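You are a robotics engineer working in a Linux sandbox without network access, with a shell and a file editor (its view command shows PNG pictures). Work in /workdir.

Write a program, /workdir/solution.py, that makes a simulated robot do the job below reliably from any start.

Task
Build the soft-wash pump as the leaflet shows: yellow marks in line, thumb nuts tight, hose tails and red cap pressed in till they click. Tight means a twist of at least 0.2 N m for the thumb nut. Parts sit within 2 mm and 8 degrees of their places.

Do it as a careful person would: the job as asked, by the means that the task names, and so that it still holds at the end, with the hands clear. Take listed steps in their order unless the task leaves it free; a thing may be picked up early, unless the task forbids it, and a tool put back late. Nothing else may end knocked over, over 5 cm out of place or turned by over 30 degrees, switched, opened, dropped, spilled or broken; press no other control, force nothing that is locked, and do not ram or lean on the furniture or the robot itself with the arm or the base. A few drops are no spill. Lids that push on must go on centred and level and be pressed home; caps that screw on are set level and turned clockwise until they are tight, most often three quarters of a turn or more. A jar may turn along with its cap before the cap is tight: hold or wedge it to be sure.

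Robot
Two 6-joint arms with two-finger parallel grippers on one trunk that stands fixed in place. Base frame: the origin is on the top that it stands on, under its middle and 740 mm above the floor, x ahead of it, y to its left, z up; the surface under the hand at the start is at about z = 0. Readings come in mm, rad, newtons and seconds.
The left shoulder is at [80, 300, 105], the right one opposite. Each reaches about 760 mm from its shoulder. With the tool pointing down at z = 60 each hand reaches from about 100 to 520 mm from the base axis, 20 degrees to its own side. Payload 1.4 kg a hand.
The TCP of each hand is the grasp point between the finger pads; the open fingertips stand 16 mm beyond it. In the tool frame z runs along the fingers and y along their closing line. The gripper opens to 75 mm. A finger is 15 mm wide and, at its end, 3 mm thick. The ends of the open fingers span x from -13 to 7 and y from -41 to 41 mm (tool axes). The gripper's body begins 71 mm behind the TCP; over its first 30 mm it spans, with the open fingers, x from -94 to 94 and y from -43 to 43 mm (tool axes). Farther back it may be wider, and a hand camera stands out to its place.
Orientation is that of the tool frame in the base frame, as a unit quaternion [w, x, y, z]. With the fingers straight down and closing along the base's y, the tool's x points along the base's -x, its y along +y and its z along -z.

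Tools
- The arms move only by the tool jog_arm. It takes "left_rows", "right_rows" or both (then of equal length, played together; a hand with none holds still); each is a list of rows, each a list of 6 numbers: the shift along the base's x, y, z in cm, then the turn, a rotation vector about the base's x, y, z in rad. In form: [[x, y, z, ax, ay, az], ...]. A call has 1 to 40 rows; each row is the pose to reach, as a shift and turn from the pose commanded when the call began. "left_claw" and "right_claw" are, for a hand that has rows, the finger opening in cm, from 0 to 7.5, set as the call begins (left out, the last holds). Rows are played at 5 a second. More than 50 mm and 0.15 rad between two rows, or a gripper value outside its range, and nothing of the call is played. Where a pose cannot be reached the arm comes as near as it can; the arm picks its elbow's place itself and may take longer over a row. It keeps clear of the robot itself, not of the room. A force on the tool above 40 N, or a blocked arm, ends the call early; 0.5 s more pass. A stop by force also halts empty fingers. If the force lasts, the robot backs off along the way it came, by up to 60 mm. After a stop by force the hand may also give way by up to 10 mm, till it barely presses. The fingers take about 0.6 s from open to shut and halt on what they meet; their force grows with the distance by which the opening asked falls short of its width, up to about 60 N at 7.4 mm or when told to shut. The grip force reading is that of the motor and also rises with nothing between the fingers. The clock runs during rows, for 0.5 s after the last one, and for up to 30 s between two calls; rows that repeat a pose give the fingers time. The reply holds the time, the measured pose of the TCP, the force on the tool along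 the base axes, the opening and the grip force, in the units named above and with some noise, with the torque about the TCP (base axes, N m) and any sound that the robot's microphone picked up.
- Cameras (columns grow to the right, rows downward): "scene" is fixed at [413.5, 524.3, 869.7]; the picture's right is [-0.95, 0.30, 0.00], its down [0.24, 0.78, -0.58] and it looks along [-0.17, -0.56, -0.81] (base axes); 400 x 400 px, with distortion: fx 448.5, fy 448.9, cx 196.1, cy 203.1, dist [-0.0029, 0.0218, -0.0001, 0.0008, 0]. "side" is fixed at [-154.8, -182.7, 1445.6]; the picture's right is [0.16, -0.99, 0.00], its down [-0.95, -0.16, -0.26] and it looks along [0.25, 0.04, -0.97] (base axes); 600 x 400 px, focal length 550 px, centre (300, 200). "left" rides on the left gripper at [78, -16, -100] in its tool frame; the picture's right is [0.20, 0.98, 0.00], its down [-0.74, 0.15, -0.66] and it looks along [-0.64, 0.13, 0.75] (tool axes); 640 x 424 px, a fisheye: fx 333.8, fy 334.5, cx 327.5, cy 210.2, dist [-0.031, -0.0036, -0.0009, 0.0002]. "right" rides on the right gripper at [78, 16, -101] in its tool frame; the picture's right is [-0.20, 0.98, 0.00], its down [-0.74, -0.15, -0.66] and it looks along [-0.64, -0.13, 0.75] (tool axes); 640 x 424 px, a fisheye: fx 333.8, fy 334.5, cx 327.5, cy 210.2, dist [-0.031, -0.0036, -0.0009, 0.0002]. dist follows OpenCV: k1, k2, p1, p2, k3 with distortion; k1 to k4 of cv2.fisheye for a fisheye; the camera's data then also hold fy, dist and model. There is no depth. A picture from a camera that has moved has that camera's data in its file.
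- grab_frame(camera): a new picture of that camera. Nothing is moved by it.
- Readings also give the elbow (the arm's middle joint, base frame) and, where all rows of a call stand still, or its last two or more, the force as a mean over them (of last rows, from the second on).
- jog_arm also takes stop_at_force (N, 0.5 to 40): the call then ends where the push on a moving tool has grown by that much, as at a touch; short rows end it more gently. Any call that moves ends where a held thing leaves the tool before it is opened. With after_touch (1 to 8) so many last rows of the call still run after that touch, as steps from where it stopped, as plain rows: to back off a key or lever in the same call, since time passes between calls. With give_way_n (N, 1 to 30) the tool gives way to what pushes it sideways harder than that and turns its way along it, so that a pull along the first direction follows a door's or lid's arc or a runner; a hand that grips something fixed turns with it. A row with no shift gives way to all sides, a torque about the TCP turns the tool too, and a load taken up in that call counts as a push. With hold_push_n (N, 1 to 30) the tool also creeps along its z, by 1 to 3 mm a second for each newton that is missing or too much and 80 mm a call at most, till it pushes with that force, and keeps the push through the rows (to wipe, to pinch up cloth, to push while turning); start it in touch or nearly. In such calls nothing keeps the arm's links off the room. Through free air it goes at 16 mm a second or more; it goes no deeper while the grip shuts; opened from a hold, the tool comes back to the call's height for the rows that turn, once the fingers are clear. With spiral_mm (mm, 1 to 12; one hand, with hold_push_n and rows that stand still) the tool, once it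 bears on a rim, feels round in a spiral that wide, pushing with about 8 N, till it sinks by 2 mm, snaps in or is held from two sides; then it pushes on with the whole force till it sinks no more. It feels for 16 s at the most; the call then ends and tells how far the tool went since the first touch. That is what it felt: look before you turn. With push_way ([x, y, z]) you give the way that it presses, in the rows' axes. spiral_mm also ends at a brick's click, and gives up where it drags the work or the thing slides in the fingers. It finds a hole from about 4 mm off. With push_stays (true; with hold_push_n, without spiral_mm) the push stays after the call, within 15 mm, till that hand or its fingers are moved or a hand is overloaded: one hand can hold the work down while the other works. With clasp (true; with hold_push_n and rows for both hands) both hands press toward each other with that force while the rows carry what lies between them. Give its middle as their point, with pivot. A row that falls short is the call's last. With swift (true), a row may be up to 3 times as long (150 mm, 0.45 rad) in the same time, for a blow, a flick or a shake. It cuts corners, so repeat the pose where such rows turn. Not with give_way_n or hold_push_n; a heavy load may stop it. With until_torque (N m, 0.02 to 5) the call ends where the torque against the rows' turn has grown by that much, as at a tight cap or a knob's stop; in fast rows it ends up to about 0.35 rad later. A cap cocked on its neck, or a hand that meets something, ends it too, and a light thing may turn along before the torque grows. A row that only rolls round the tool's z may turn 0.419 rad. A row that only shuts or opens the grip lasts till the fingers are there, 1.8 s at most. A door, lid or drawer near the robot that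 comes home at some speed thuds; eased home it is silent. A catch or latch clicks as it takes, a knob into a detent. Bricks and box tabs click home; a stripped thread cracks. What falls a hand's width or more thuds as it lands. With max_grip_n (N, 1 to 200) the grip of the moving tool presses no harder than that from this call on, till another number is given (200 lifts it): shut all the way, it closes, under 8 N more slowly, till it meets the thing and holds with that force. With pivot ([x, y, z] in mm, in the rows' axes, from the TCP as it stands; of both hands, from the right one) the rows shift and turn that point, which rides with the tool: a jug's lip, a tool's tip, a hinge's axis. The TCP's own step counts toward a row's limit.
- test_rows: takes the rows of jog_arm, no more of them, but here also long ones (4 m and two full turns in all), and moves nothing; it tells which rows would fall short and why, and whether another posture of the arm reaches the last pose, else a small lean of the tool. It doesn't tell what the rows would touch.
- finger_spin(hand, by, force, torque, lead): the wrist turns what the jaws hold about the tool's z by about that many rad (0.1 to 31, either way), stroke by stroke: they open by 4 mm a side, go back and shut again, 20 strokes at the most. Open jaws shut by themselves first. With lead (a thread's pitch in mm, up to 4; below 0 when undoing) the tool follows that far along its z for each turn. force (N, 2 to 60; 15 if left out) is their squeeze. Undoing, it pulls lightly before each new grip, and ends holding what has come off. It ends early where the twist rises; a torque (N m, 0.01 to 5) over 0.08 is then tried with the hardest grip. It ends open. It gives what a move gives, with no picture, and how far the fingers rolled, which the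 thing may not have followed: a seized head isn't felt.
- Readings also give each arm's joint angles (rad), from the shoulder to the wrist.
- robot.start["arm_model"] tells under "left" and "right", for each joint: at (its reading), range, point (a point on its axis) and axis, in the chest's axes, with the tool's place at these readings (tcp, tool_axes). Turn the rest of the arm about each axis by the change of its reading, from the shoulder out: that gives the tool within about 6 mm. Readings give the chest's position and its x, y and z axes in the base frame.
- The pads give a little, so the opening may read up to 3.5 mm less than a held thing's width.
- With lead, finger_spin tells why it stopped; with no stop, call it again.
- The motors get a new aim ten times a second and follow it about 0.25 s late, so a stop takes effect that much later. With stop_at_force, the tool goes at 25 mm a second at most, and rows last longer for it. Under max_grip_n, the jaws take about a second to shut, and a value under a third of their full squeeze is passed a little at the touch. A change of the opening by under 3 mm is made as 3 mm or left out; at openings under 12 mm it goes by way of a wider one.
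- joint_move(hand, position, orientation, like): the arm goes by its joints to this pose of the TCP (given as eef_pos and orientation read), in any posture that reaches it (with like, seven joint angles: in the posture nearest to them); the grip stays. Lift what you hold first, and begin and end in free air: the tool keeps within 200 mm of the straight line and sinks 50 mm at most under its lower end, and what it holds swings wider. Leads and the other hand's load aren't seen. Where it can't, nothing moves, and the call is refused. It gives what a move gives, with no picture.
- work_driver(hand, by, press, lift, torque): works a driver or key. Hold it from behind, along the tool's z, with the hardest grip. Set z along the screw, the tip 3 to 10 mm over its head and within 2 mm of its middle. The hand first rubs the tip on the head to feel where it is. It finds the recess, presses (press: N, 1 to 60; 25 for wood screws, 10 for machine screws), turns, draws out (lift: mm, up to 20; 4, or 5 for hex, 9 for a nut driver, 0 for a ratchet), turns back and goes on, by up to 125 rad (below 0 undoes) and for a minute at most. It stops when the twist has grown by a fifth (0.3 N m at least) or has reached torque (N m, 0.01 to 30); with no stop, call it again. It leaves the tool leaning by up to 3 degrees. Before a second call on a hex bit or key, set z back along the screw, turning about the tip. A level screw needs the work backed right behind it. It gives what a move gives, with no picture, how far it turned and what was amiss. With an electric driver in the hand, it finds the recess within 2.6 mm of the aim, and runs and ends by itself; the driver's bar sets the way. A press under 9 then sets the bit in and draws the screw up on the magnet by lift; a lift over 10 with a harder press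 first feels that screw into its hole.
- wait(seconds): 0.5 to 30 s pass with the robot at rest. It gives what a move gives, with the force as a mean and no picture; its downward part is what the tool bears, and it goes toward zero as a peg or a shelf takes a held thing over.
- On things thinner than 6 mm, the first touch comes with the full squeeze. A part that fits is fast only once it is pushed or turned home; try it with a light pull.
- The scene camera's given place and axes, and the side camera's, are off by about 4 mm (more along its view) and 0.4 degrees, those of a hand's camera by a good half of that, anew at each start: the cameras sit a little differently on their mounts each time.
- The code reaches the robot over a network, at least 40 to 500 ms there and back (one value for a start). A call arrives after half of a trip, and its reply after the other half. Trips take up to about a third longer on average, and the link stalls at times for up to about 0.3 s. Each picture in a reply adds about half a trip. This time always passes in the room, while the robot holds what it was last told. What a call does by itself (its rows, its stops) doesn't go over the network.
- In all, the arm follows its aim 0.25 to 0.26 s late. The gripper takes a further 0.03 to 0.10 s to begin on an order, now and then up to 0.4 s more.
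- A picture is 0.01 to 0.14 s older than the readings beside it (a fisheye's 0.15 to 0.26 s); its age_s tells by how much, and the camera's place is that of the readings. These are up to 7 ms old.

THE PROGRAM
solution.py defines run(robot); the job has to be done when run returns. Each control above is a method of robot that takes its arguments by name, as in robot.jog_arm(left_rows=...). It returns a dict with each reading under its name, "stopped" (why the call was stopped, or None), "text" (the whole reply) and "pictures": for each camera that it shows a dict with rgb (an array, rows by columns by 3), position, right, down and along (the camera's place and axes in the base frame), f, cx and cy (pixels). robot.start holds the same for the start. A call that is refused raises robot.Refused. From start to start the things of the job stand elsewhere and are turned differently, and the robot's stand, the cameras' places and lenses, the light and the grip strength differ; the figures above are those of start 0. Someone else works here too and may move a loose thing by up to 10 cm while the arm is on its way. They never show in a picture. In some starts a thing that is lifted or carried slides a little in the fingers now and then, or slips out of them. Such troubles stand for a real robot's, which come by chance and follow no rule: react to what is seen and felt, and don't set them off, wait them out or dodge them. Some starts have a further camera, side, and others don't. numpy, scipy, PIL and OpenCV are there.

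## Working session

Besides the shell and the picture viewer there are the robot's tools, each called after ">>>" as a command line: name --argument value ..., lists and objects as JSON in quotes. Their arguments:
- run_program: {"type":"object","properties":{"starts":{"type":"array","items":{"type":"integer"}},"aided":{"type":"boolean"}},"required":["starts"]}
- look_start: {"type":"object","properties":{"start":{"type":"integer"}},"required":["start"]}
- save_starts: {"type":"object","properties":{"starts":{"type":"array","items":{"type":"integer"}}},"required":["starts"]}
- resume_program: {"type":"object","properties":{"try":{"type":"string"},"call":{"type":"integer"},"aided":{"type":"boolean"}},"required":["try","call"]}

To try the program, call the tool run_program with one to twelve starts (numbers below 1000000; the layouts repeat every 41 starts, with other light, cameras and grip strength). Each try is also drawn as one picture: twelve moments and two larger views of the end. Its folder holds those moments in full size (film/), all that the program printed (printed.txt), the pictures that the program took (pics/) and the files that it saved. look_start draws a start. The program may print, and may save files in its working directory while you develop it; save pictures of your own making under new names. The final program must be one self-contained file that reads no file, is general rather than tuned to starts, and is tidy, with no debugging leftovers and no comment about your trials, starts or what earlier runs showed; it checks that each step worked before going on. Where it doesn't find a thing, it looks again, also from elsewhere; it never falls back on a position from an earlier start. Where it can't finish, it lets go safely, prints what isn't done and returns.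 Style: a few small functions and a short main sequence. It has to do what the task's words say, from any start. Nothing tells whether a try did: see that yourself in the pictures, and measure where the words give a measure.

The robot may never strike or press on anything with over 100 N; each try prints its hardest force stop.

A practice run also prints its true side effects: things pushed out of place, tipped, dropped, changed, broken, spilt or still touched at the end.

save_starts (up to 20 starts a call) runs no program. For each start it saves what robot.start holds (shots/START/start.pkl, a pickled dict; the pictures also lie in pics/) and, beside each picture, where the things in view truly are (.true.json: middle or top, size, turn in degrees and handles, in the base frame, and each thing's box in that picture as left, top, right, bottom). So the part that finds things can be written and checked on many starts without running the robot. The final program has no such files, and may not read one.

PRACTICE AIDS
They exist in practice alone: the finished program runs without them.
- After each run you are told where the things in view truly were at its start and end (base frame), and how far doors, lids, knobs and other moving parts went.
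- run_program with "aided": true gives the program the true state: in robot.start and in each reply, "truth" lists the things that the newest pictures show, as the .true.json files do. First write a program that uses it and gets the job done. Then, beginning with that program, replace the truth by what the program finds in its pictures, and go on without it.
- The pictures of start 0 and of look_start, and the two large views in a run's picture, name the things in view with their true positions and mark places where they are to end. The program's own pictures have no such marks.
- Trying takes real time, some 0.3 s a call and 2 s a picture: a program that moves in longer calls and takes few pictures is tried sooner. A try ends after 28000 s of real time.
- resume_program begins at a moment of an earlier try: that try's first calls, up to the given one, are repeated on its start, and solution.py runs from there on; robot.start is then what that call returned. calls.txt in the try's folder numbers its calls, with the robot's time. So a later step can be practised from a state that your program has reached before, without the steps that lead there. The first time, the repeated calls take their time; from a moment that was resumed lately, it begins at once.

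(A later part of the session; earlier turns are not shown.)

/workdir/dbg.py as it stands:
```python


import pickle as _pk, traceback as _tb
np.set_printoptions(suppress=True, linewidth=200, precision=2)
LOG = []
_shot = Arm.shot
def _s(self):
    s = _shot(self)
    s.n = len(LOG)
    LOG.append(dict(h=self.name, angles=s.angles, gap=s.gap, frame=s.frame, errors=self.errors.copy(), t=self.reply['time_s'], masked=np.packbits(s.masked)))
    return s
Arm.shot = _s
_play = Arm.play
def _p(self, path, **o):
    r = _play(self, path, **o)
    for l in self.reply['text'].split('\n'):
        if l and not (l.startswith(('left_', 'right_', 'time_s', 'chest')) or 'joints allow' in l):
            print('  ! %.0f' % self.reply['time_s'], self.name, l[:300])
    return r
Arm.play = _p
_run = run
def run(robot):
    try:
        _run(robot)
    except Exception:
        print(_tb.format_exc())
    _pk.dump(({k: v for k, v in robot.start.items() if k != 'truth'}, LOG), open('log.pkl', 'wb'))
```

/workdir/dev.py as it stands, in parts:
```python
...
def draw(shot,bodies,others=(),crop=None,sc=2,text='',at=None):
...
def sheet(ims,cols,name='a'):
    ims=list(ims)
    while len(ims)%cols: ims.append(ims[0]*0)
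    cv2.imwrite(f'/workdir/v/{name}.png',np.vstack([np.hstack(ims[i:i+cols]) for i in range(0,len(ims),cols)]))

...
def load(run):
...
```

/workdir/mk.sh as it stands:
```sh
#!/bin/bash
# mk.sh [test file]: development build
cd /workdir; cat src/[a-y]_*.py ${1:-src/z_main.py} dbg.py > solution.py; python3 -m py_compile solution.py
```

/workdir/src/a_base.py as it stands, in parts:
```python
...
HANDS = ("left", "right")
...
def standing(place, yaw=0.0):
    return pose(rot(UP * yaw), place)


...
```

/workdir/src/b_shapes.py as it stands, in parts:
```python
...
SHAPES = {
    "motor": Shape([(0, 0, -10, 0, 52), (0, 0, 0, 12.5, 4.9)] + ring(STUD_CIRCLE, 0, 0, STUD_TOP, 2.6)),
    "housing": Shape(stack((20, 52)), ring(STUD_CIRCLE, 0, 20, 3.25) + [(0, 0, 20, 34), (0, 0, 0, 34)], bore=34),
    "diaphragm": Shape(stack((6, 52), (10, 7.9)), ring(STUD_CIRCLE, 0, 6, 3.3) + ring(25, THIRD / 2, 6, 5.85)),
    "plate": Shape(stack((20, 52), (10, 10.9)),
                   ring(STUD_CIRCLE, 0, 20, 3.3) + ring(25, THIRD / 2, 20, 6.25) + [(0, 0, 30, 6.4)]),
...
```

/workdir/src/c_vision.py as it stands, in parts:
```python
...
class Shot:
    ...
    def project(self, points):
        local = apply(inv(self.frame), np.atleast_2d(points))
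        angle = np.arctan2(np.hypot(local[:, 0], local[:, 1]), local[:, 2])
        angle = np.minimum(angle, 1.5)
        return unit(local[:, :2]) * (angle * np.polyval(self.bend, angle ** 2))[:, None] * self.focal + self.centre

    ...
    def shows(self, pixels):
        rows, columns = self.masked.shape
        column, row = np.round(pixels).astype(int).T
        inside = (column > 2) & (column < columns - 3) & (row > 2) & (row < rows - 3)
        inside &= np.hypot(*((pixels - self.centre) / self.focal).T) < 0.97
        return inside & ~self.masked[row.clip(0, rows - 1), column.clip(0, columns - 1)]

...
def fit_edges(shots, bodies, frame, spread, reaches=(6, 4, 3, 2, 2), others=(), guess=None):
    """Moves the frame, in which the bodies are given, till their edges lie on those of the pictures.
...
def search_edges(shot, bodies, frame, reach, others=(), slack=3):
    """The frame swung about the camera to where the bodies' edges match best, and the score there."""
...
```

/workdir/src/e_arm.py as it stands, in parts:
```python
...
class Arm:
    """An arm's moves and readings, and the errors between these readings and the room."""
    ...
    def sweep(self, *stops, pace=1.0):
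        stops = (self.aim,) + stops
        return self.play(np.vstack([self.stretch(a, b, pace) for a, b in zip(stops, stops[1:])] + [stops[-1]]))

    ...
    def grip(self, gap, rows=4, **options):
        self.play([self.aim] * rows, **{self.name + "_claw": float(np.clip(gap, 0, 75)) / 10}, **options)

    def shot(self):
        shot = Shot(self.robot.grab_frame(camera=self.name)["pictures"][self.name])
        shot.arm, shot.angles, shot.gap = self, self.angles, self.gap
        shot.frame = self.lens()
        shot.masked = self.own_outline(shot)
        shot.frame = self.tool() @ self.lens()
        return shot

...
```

View /workdir/v/a.png

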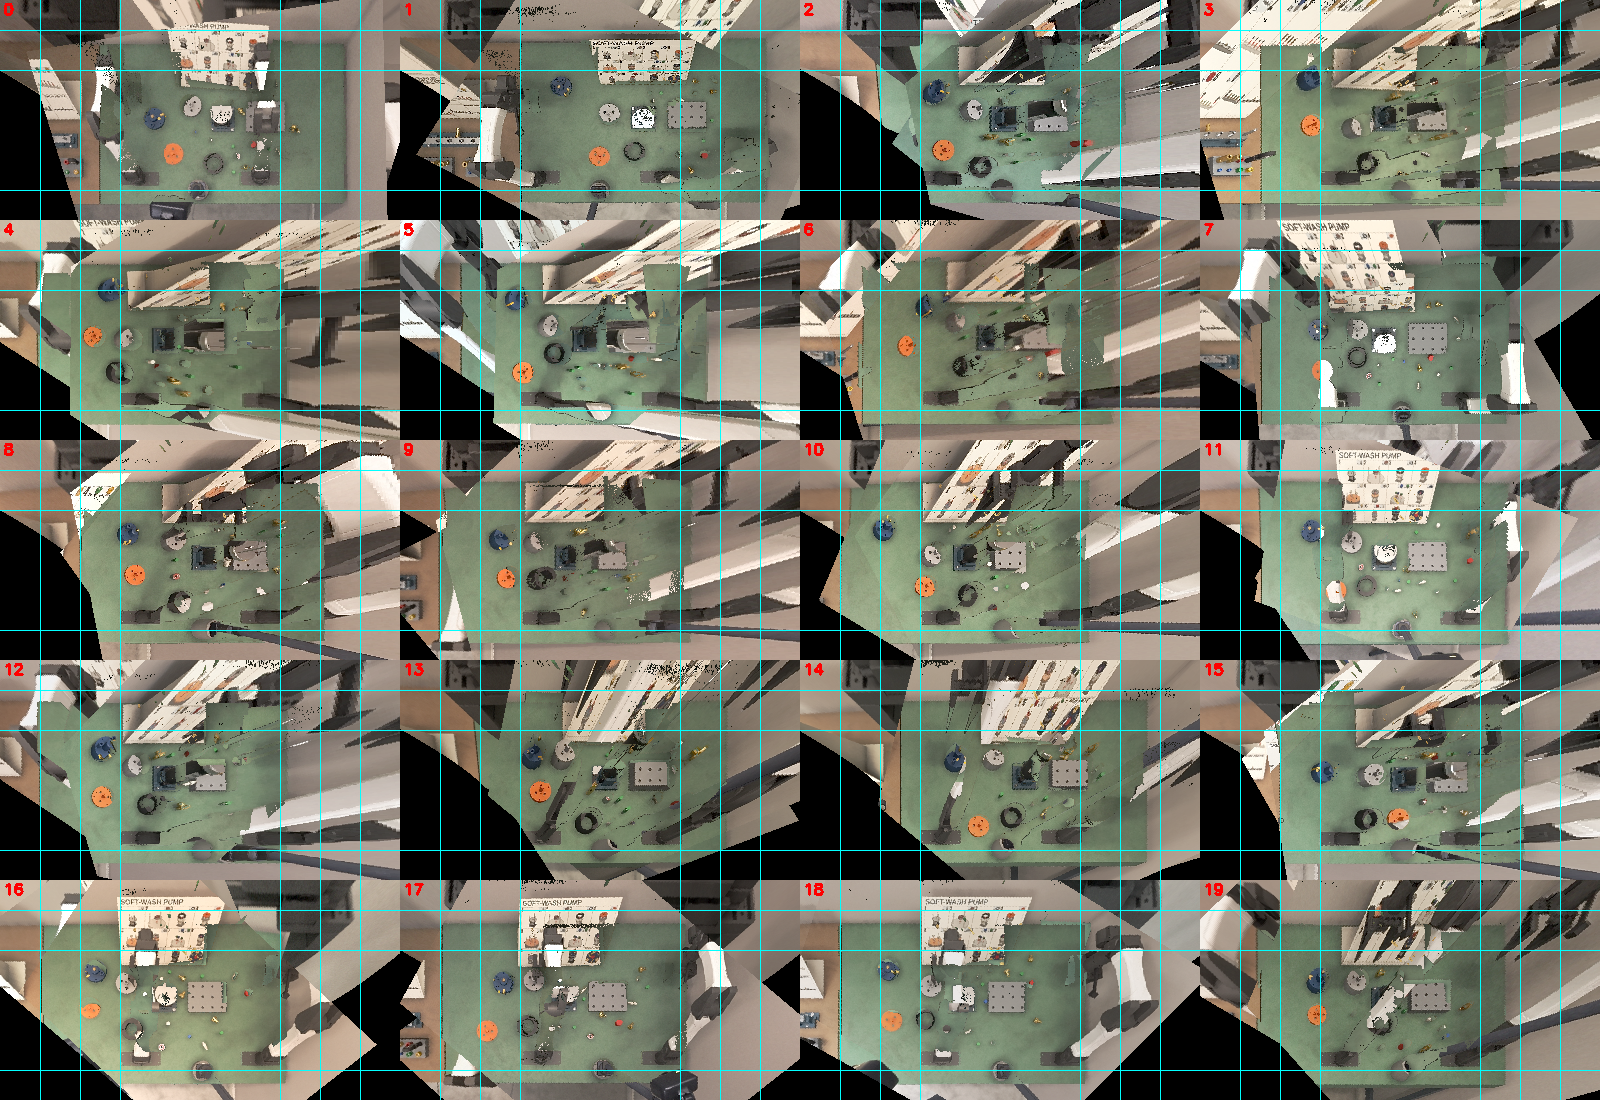

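View /workdir/v/b.png

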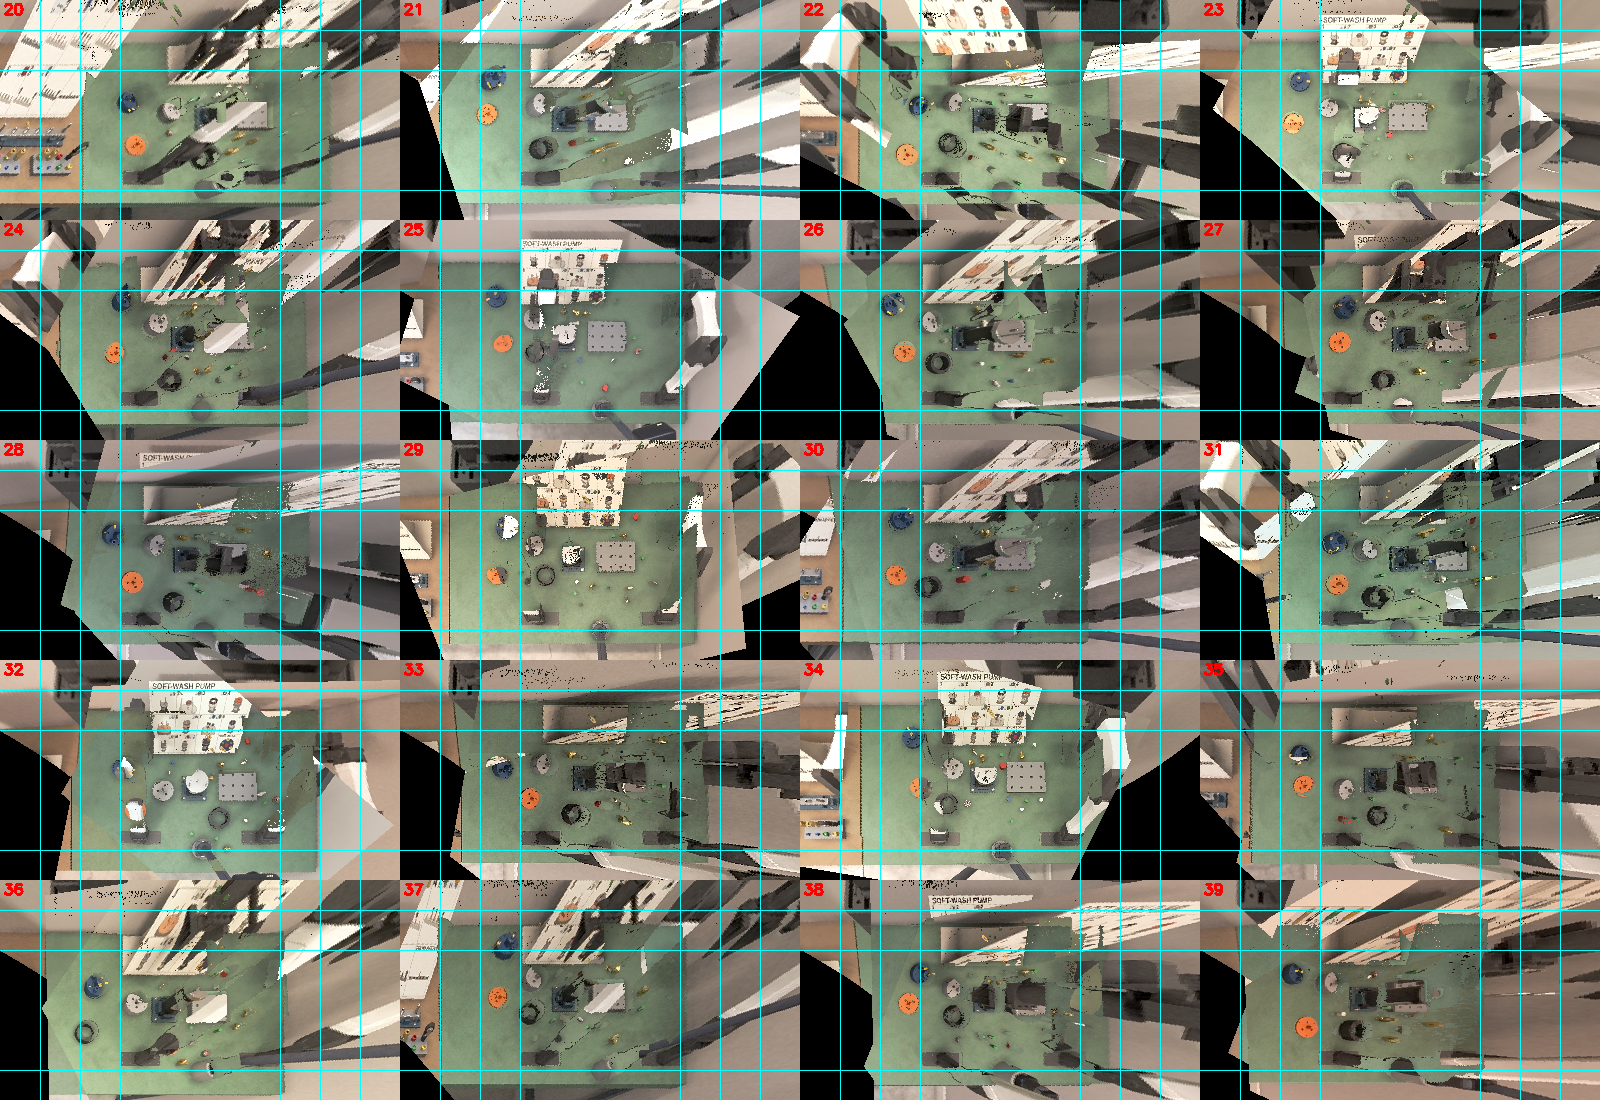

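```bash
cd /workdir && cat > t.py <<'E'


def run(robot):
    arms = [Arm(robot, h) for h in HANDS]
    for a in arms:
        a.grip(0, rows=1)
        a.sweep(np.array([0, 0.0, 1.2, 1.45, 0, 0]))
    for a in arms:
        for swing in (0.1, -0.25, -0.6):
            a.sweep(np.array([swing * a.side, -0.1, 1.5, 1.4, 0.6 * a.side, -1.8 * a.side]))
            a.shot()
        a.sweep(np.array([0, 0.0, 1.2, 1.45, 0, 0]))
E
./mk.sh t.py
```

```text
(no output)
```

>>> run_program --starts '[1,3,4,9,13,17]'

```text
start 1: the program ran to its end; ended at 31 s after 18 calls; force stops 0; side effects: none; picture: runs/011_start1/film.png
truly, at the start (base frame, mm): cam bearing middle [179.0, -392.0, 6.0], turned 105.0 degrees; drive housing middle [186.0, -170.0, 10.0], turned 59.0 degrees; diaphragm plate middle [162.0, 4.0, 8.0], turned 24.0 degrees; diaphragm piston middle [445.0, -261.0, 8.0], turned -123.0 degrees; inlet valve middle [247.0, -514.0, 8.0], turned 147.0 degrees; diaphragm piston middle [484.0, -247.0, 8.0], turned -161.0 degrees; inlet valve middle [348.0, -555.0, 8.0], turned 116.0 degrees; diaphragm piston middle [481.0, -471.0, 8.0], turned 136.0 degrees; inlet valve middle [483.0, -303.0, 8.0], turned -160.0 degrees; valve plate middle [378.0, -47.0, 15.0], turned -85.0 degrees; outlet valve middle [197.0, -301.0, 8.0], turned -145.0 degrees; pump cover middle [513.0, 192.0, 22.0], turned -58.0 degrees; thumb nut middle [541.0, -476.0, 13.0], turned -109.0 degrees; thumb nut middle [105.0, -449.0, 13.0], turned 34.0 degrees; thumb nut middle [491.0, -562.0, 13.0], turned -87.0 degrees; hose tail middle [549.0, -566.0, 8.0], turned 41.0 degrees
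truly, at the end (base frame, mm): cam bearing middle [179.0, -392.0, 6.0], turned 105.0 degrees; drive housing middle [186.0, -170.0, 10.0], turned 59.0 degrees; diaphragm plate middle [162.0, 4.0, 8.0], turned 24.0 degrees; diaphragm piston middle [445.0, -261.0, 8.0], turned -123.0 degrees; inlet valve middle [247.0, -514.0, 8.0], turned 147.0 degrees; diaphragm piston middle [484.0, -247.0, 8.0], turned -161.0 degrees; inlet valve middle [348.0, -555.0, 8.0], turned 116.0 degrees; diaphragm piston middle [481.0, -471.0, 8.0], turned 136.0 degrees; inlet valve middle [483.0, -303.0, 8.0], turned -160.0 degrees; valve plate middle [378.0, -47.0, 15.0], turned -85.0 degrees; outlet valve middle [197.0, -301.0, 8.0], turned -145.0 degrees; pump cover middle [513.0, 192.0, 22.0], turned -58.0 degrees; thumb nut middle [541.0, -476.0, 13.0], turned -109.0 degrees; thumb nut middle [105.0, -449.0, 13.0], turned 34.0 degrees; thumb nut middle [491.0, -562.0, 13.0], turned -87.0 degrees; hose tail middle [549.0, -566.0, 8.0], turned 41.0 degrees

start 3: the program ran to its end; ended at 29 s after 18 calls; force stops 0; side effects: none; picture: runs/011_start3/film.png
truly, at the start (base frame, mm): cam bearing middle [292.0, -264.0, 6.0], turned 74.0 degrees; drive housing middle [138.0, 172.0, 10.0], turned -17.0 degrees; diaphragm plate middle [322.0, 451.0, 8.0], turned 81.0 degrees; diaphragm piston middle [410.0, -6.0, 8.0], turned -125.0 degrees; inlet valve middle [472.0, -126.0, 8.0], turned -131.0 degrees; diaphragm piston middle [145.0, -73.0, 8.0], turned -31.0 degrees; inlet valve middle [370.0, -308.0, 8.0], turned -7.0 degrees; diaphragm piston middle [249.0, 121.0, 8.0], turned 163.0 degrees; inlet valve middle [452.0, -21.0, 8.0], turned -102.0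 degrees; valve plate middle [308.0, 248.0, 15.0], turned 100.0 degrees; outlet valve middle [93.0, -119.0, 8.0], turned -86.0 degrees; pump cover middle [546.0, 473.0, 22.0], turned 35.0 degrees; thumb nut middle [254.0, -141.0, 13.0], turned 107.0 degrees; thumb nut middle [455.0, 79.0, 13.0], turned -14.0 degrees; thumb nut middle [85.0, 8.0, 13.0], turned 137.0 degrees; hose tail middle [250.0, -32.0, 8.0], turned -145.0 degrees
truly, at the end (base frame, mm): cam bearing middle [292.0, -264.0, 6.0], turned 74.0 degrees; drive housing middle [138.0, 172.0, 10.0], turned -17.0 degrees; diaphragm plate middle [322.0, 451.0, 8.0], turned 81.0 degrees; diaphragm piston middle [410.0, -6.0, 8.0], turned -125.0 degrees; inlet valve middle [472.0, -126.0, 8.0], turned -131.0 degrees; diaphragm piston middle [145.0, -73.0, 8.0], turned -31.0 degrees; inlet valve middle [370.0, -308.0, 8.0], turned -7.0 degrees; diaphragm piston middle [249.0, 121.0, 8.0], turned 163.0 degrees; inlet valve middle [452.0, -21.0, 8.0], turned -102.0 degrees; valve plate middle [308.0, 248.0, 15.0], turned 100.0 degrees; outlet valve middle [93.0, -119.0, 8.0], turned -86.0 degrees; pump cover middle [546.0, 473.0, 22.0], turned 35.0 degrees; thumb nut middle [254.0, -141.0, 13.0], turned 107.0 degrees; thumb nut middle [455.0, 79.0, 13.0], turned -14.0 degrees; thumb nut middle [85.0, 8.0, 13.0], turned 137.0 degrees; hose tail middle [250.0, -32.0, 8.0], turned -145.0 degrees

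start 4: the program ran to its end; ended at 27 s after 18 calls; force stops 0; side effects: none; picture: runs/011_start4/film.png
truly, at the start (base frame, mm): cam bearing middle [243.0, 98.0, 6.0], turned -16.0 degrees; drive housing middle [197.0, 423.0, 10.0], turned 74.0 degrees; diaphragm plate middle [375.0, 534.0, 8.0], turned 111.0 degrees; diaphragm piston middle [472.0, 50.0, 8.0], turned -144.0 degrees; inlet valve middle [306.0, 92.0, 8.0], turned 155.0 degrees; diaphragm piston middle [143.0, 223.0, 8.0], turned 22.0 degrees; inlet valve middle [228.0, -142.0, 8.0], turned 132.0 degrees; diaphragm piston middle [252.0, 272.0, 8.0], turned 180.0 degrees; inlet valve middle [183.0, 83.0, 8.0], turned 35.0 degrees; valve plate middle [360.0, 381.0, 15.0], turned -103.0 degrees; outlet valve middle [343.0, -183.0, 8.0], turned -44.0 degrees; pump cover middle [601.0, 462.0, 22.0], turned 92.0 degrees; thumb nut middle [497.0, -125.0, 13.0], turned -162.0 degrees; thumb nut middle [166.0, 173.0, 13.0], turned 41.0 degrees; thumb nut middle [102.0, 115.0, 13.0], turned -70.0 degrees; hose tail middle [465.0, 116.0, 8.0], turned -128.0 degrees
truly, at the end (base frame, mm): cam bearing middle [243.0, 98.0, 6.0], turned -16.0 degrees; drive housing middle [197.0, 423.0, 10.0], turned 74.0 degrees; diaphragm plate middle [375.0, 534.0, 8.0], turned 111.0 degrees; diaphragm piston middle [472.0, 50.0, 8.0], turned -144.0 degrees; inlet valve middle [306.0, 92.0, 8.0], turned 155.0 degrees; diaphragm piston middle [143.0, 223.0, 8.0], turned 22.0 degrees; inlet valve middle [228.0, -142.0, 8.0], turned 132.0 degrees; diaphragm piston middle [252.0, 272.0, 8.0], turned 180.0 degrees; inlet valve middle [183.0, 83.0, 8.0], turned 35.0 degrees; valve plate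 middle [360.0, 381.0, 15.0], turned -103.0 degrees; outlet valve middle [343.0, -183.0, 8.0], turned -44.0 degrees; pump cover middle [601.0, 462.0, 22.0], turned 92.0 degrees; thumb nut middle [497.0, -125.0, 13.0], turned -162.0 degrees; thumb nut middle [166.0, 173.0, 13.0], turned 41.0 degrees; thumb nut middle [102.0, 115.0, 13.0], turned -70.0 degrees; hose tail middle [465.0, 116.0, 8.0], turned -128.0 degrees

start 9: the program ran to its end; ended at 30 s after 18 calls; force stops 0; side effects: none; picture: runs/011_start9/film.png
truly, at the start (base frame, mm): cam bearing middle [188.0, 198.0, 6.0], turned -88.0 degrees; drive housing middle [248.0, 329.0, 10.0], turned 158.0 degrees; diaphragm plate middle [258.0, 479.0, 8.0], turned 102.0 degrees; diaphragm piston middle [228.0, 73.0, 8.0], turned -76.0 degrees; inlet valve middle [279.0, 85.0, 8.0], turned 40.0 degrees; diaphragm piston middle [463.0, 98.0, 8.0], turned 142.0 degrees; inlet valve middle [210.0, -136.0, 8.0], turned -152.0 degrees; diaphragm piston middle [343.0, -182.0, 8.0], turned 148.0 degrees; inlet valve middle [194.0, 19.0, 8.0], turned 160.0 degrees; valve plate middle [429.0, 349.0, 15.0], turned -140.0 degrees; outlet valve middle [256.0, -26.0, 8.0], turned 86.0 degrees; pump cover middle [446.0, 518.0, 22.0], turned -54.0 degrees; thumb nut middle [472.0, 162.0, 13.0], turned 46.0 degrees; thumb nut middle [246.0, -92.0, 13.0], turned -179.0 degrees; thumb nut middle [100.0, 74.0, 13.0], turned 161.0 degrees; hose tail middle [539.0, -110.0, 8.0], turned 146.0 degrees
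truly, at the end (base frame, mm): cam bearing middle [188.0, 198.0, 6.0], turned -88.0 degrees; drive housing middle [248.0, 329.0, 10.0], turned 158.0 degrees; diaphragm plate middle [258.0, 479.0, 8.0], turned 102.0 degrees; diaphragm piston middle [228.0, 73.0, 8.0], turned -76.0 degrees; inlet valve middle [279.0, 85.0, 8.0], turned 40.0 degrees; diaphragm piston middle [463.0, 98.0, 8.0], turned 142.0 degrees; inlet valve middle [210.0, -136.0, 8.0], turned -152.0 degrees; diaphragm piston middle [343.0, -182.0, 8.0], turned 148.0 degrees; inlet valve middle [194.0, 19.0, 8.0], turned 160.0 degrees; valve plate middle [429.0, 349.0, 15.0], turned -140.0 degrees; outlet valve middle [256.0, -26.0, 8.0], turned 86.0 degrees; pump cover middle [446.0, 518.0, 22.0], turned -54.0 degrees; thumb nut middle [472.0, 162.0, 13.0], turned 46.0 degrees; thumb nut middle [246.0, -92.0, 13.0], turned -179.0 degrees; thumb nut middle [100.0, 74.0, 13.0], turned 161.0 degrees; hose tail middle [539.0, -110.0, 8.0], turned 146.0 degrees

start 13: the program ran to its end; ended at 34 s after 18 calls; force stops 0; side effects: none; picture: runs/011_start13/film.png
truly, at the start (base frame, mm): cam bearing middle [243.0, -21.0, 6.0], turned -88.0 degrees; drive housing middle [129.0, 80.0, 10.0], turned 82.0 degrees; diaphragm plate middle [288.0, 305.0, 8.0], turned 83.0 degrees; diaphragm piston middle [132.0, -147.0, 8.0], turned -6.0 degrees; inlet valve middle [232.0, -68.0, 8.0], turned -40.0 degrees; diaphragm piston middle [126.0, -28.0, 8.0], turned 46.0 degrees; inlet valve middle [182.0, -104.0, 8.0], turned -100.0 degrees; diaphragm piston middle [488.0, -348.0, 8.0], turned 75.0 degrees; inlet valve middle [468.0, -24.0, 8.0], turned 143.0 degrees; valve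 plate middle [448.0, 200.0, 15.0], turned 100.0 degrees; outlet valve middle [515.0, -256.0, 8.0], turned -49.0 degrees; pump cover middle [453.0, 345.0, 22.0], turned -6.0 degrees; thumb nut middle [447.0, -427.0, 13.0], turned 50.0 degrees; thumb nut middle [492.0, -144.0, 13.0], turned 156.0 degrees; thumb nut middle [287.0, 66.0, 13.0], turned -21.0 degrees; hose tail middle [241.0, -256.0, 8.0], turned -144.0 degrees
truly, at the end (base frame, mm): cam bearing middle [243.0, -21.0, 6.0], turned -88.0 degrees; drive housing middle [129.0, 80.0, 10.0], turned 82.0 degrees; diaphragm plate middle [288.0, 305.0, 8.0], turned 83.0 degrees; diaphragm piston middle [132.0, -147.0, 8.0], turned -6.0 degrees; inlet valve middle [232.0, -68.0, 8.0], turned -40.0 degrees; diaphragm piston middle [126.0, -28.0, 8.0], turned 46.0 degrees; inlet valve middle [182.0, -104.0, 8.0], turned -100.0 degrees; diaphragm piston middle [488.0, -348.0, 8.0], turned 75.0 degrees; inlet valve middle [468.0, -24.0, 8.0], turned 143.0 degrees; valve plate middle [448.0, 200.0, 15.0], turned 100.0 degrees; outlet valve middle [515.0, -256.0, 8.0], turned -49.0 degrees; pump cover middle [453.0, 345.0, 22.0], turned -6.0 degrees; thumb nut middle [447.0, -427.0, 13.0], turned 50.0 degrees; thumb nut middle [492.0, -144.0, 13.0], turned 156.0 degrees; thumb nut middle [287.0, 66.0, 13.0], turned -21.0 degrees; hose tail middle [241.0, -256.0, 8.0], turned -144.0 degrees

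start 17: the program ran to its end; ended at 35 s after 18 calls; force stops 0; side effects: none; picture: runs/011_start17/film.png
truly, at the start (base frame, mm): cam bearing middle [168.0, 56.0, 6.0], turned -60.0 degrees; drive housing middle [218.0, 370.0, 10.0], turned -31.0 degrees; diaphragm plate middle [194.0, 570.0, 8.0], turned -5.0 degrees; diaphragm piston middle [452.0, -183.0, 8.0], turned -134.0 degrees; inlet valve middle [411.0, -227.0, 8.0], turned -51.0 degrees; diaphragm piston middle [213.0, 251.0, 8.0], turned 16.0 degrees; inlet valve middle [210.0, 135.0, 8.0], turned -156.0 degrees; diaphragm piston middle [217.0, 211.0, 8.0], turned 55.0 degrees; inlet valve middle [350.0, 89.0, 8.0], turned -116.0 degrees; valve plate middle [443.0, 337.0, 15.0], turned -87.0 degrees; outlet valve middle [444.0, 208.0, 8.0], turned 9.0 degrees; pump cover middle [433.0, 487.0, 22.0], turned -89.0 degrees; thumb nut middle [217.0, -146.0, 13.0], turned -39.0 degrees; thumb nut middle [270.0, -5.0, 13.0], turned -110.0 degrees; thumb nut middle [498.0, -201.0, 13.0], turned -79.0 degrees; hose tail middle [333.0, -154.0, 8.0], turned -96.0 degrees
truly, at the end (base frame, mm): cam bearing middle [168.0, 56.0, 6.0], turned -60.0 degrees; drive housing middle [218.0, 370.0, 10.0], turned -31.0 degrees; diaphragm plate middle [194.0, 570.0, 8.0], turned -5.0 degrees; diaphragm piston middle [452.0, -183.0, 8.0], turned -134.0 degrees; inlet valve middle [411.0, -227.0, 8.0], turned -51.0 degrees; diaphragm piston middle [213.0, 251.0, 8.0], turned 16.0 degrees; inlet valve middle [210.0, 135.0, 8.0], turned -156.0 degrees; diaphragm piston middle [217.0, 211.0, 8.0], turned 55.0 degrees; inlet valve middle [350.0, 89.0, 8.0], turned -116.0 degrees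; valve plate middle [443.0, 337.0, 15.0], turned -87.0 degrees; outlet valve middle [444.0, 208.0, 8.0], turned 9.0 degrees; pump cover middle [433.0, 487.0, 22.0], turned -89.0 degrees; thumb nut middle [217.0, -146.0, 13.0], turned -39.0 degrees; thumb nut middle [270.0, -5.0, 13.0], turned -110.0 degrees; thumb nut middle [498.0, -201.0, 13.0], turned -79.0 degrees; hose tail middle [333.0, -154.0, 8.0], turned -96.0 degrees
```

```bash
cd /workdir && cat > p1.py <<'E'
from dev import *
import time
M=[(SHAPES['motor'],np.eye(4))]
ims=[]
for s0 in (1,3,4,9,13,17):
    arms,S=load(f'011_start{s0}'); t0=time.time(); row=[]
    for i in range(len(S)):
        s=S[i]; found=[]
        for y in range(-300,301,75):
            f=standing((360,y,102))
            if not s.shows(s.project(f[:3,3]))[0]: continue
            f,sc=search_edges(s,M,f,45,slack=5)
            fit=fit_edges([s],M,f,[10,10,10,.1,.1,.1],(8,8,6,4,3,2,2)); found.append((fit.share,sc,fit.count,fit.frame))
        found.sort(key=lambda a:-a[0])
        b=found[0] if found else (0,0,0,np.eye(4))
        ims.append(draw(s,[(M[0][0],b[3])],crop=170,sc=1.5,text='%d %.2f %.2f %d %s'%(s0,*b[:3],b[3][:3,3].round())))
        row.append([round(a[0],2) for a in found])
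    print(s0,time.time()-t0,row)
sheet(ims,6)
E
python3 p1.py
```

```text
1 1.6248581409454346 [[np.float64(0.41), np.float64(0.39), np.float64(0.3)], [np.float64(0.41), np.float64(0.39), np.float64(0.39)], [np.float64(0.83), np.float64(0.64), np.float64(0.53), np.float64(0.48), np.float64(0.32)], [np.float64(0.4), np.float64(0.29), np.float64(0.27)], [np.float64(0.28), np.float64(0.2), np.float64(0.06)], [np.float64(0.37), np.float64(0.37), np.float64(0.18), np.float64(0.17), np.float64(0.15)]]
3 1.7801971435546875 [[np.float64(0.84), np.float64(0.44), np.float64(0.42)], [np.float64(0.85), np.float64(0.4), np.float64(0.32)], [np.float64(0.83), np.float64(0.34), np.float64(0.34), np.float64(0.34), np.float64(0.25)], [np.float64(0.44), np.float64(0.39), np.float64(0.33)], [np.float64(0.87), np.float64(0.41), np.float64(0.24)], [np.float64(0.78), np.float64(0.47), np.float64(0.38), np.float64(0.3), np.float64(0.29)]]
4 1.7558224201202393 [[np.float64(0.67), np.float64(0.37), np.float64(0.21)], [np.float64(0.35), np.float64(0.26), np.float64(0.22)], [np.float64(0.38), np.float64(0.34), np.float64(0.26), np.float64(0.15), np.float64(0.06)], [np.float64(0.41), np.float64(0.41), np.float64(0.39)], [np.float64(0.41), np.float64(0.37), np.float64(0.34)], [np.float64(0.88), np.float64(0.88), np.float64(0.42), np.float64(0.41), np.float64(0.31)]]
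9 1.773538589477539 [[np.float64(0.93), np.float64(0.38), np.float64(0.37)], [np.float64(0.39), np.float64(0.37), np.float64(0.34)], [np.float64(0.48), np.float64(0.37), np.float64(0.3), np.float64(0.28), np.float64(0.28)], [np.float64(0.34), np.float64(0.31), np.float64(0.28)], [np.float64(0.48), np.float64(0.37), np.float64(0.25)], [np.float64(0.81), np.float64(0.79), np.float64(0.3), np.float64(0.26), np.float64(0.2)]]
13 1.7658963203430176 [[np.float64(0.89), np.float64(0.48), np.float64(0.31)], [np.float64(0.79), np.float64(0.79), np.float64(0.45)], [np.float64(0.78), np.float64(0.78), np.float64(0.31), np.float64(0.23), np.float64(0.18)], [np.float64(0.88), np.float64(0.88), np.float64(0.41)], [np.float64(0.82), np.float64(0.52), np.float64(0.37)], [np.float64(0.83), np.float64(0.52), np.float64(0.43), np.float64(0.4), np.float64(0.37)]]
17 1.7120258808135986 [[np.float64(0.83), np.float64(0.4), np.float64(0.31)], [np.float64(0.46), np.float64(0.34), np.float64(0.3)], [np.float64(0.32), np.float64(0.3), np.float64(0.28), np.float64(0.26), np.float64(0.21)], [np.float64(0.37), np.float64(0.27), np.float64(0.23)], [np.float64(0.52), np.float64(0.37), np.float64(0.28)], [np.float64(0.81), np.float64(0.81), np.float64(0.36), np.float64(0.27), np.float64(0.25)]]
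```

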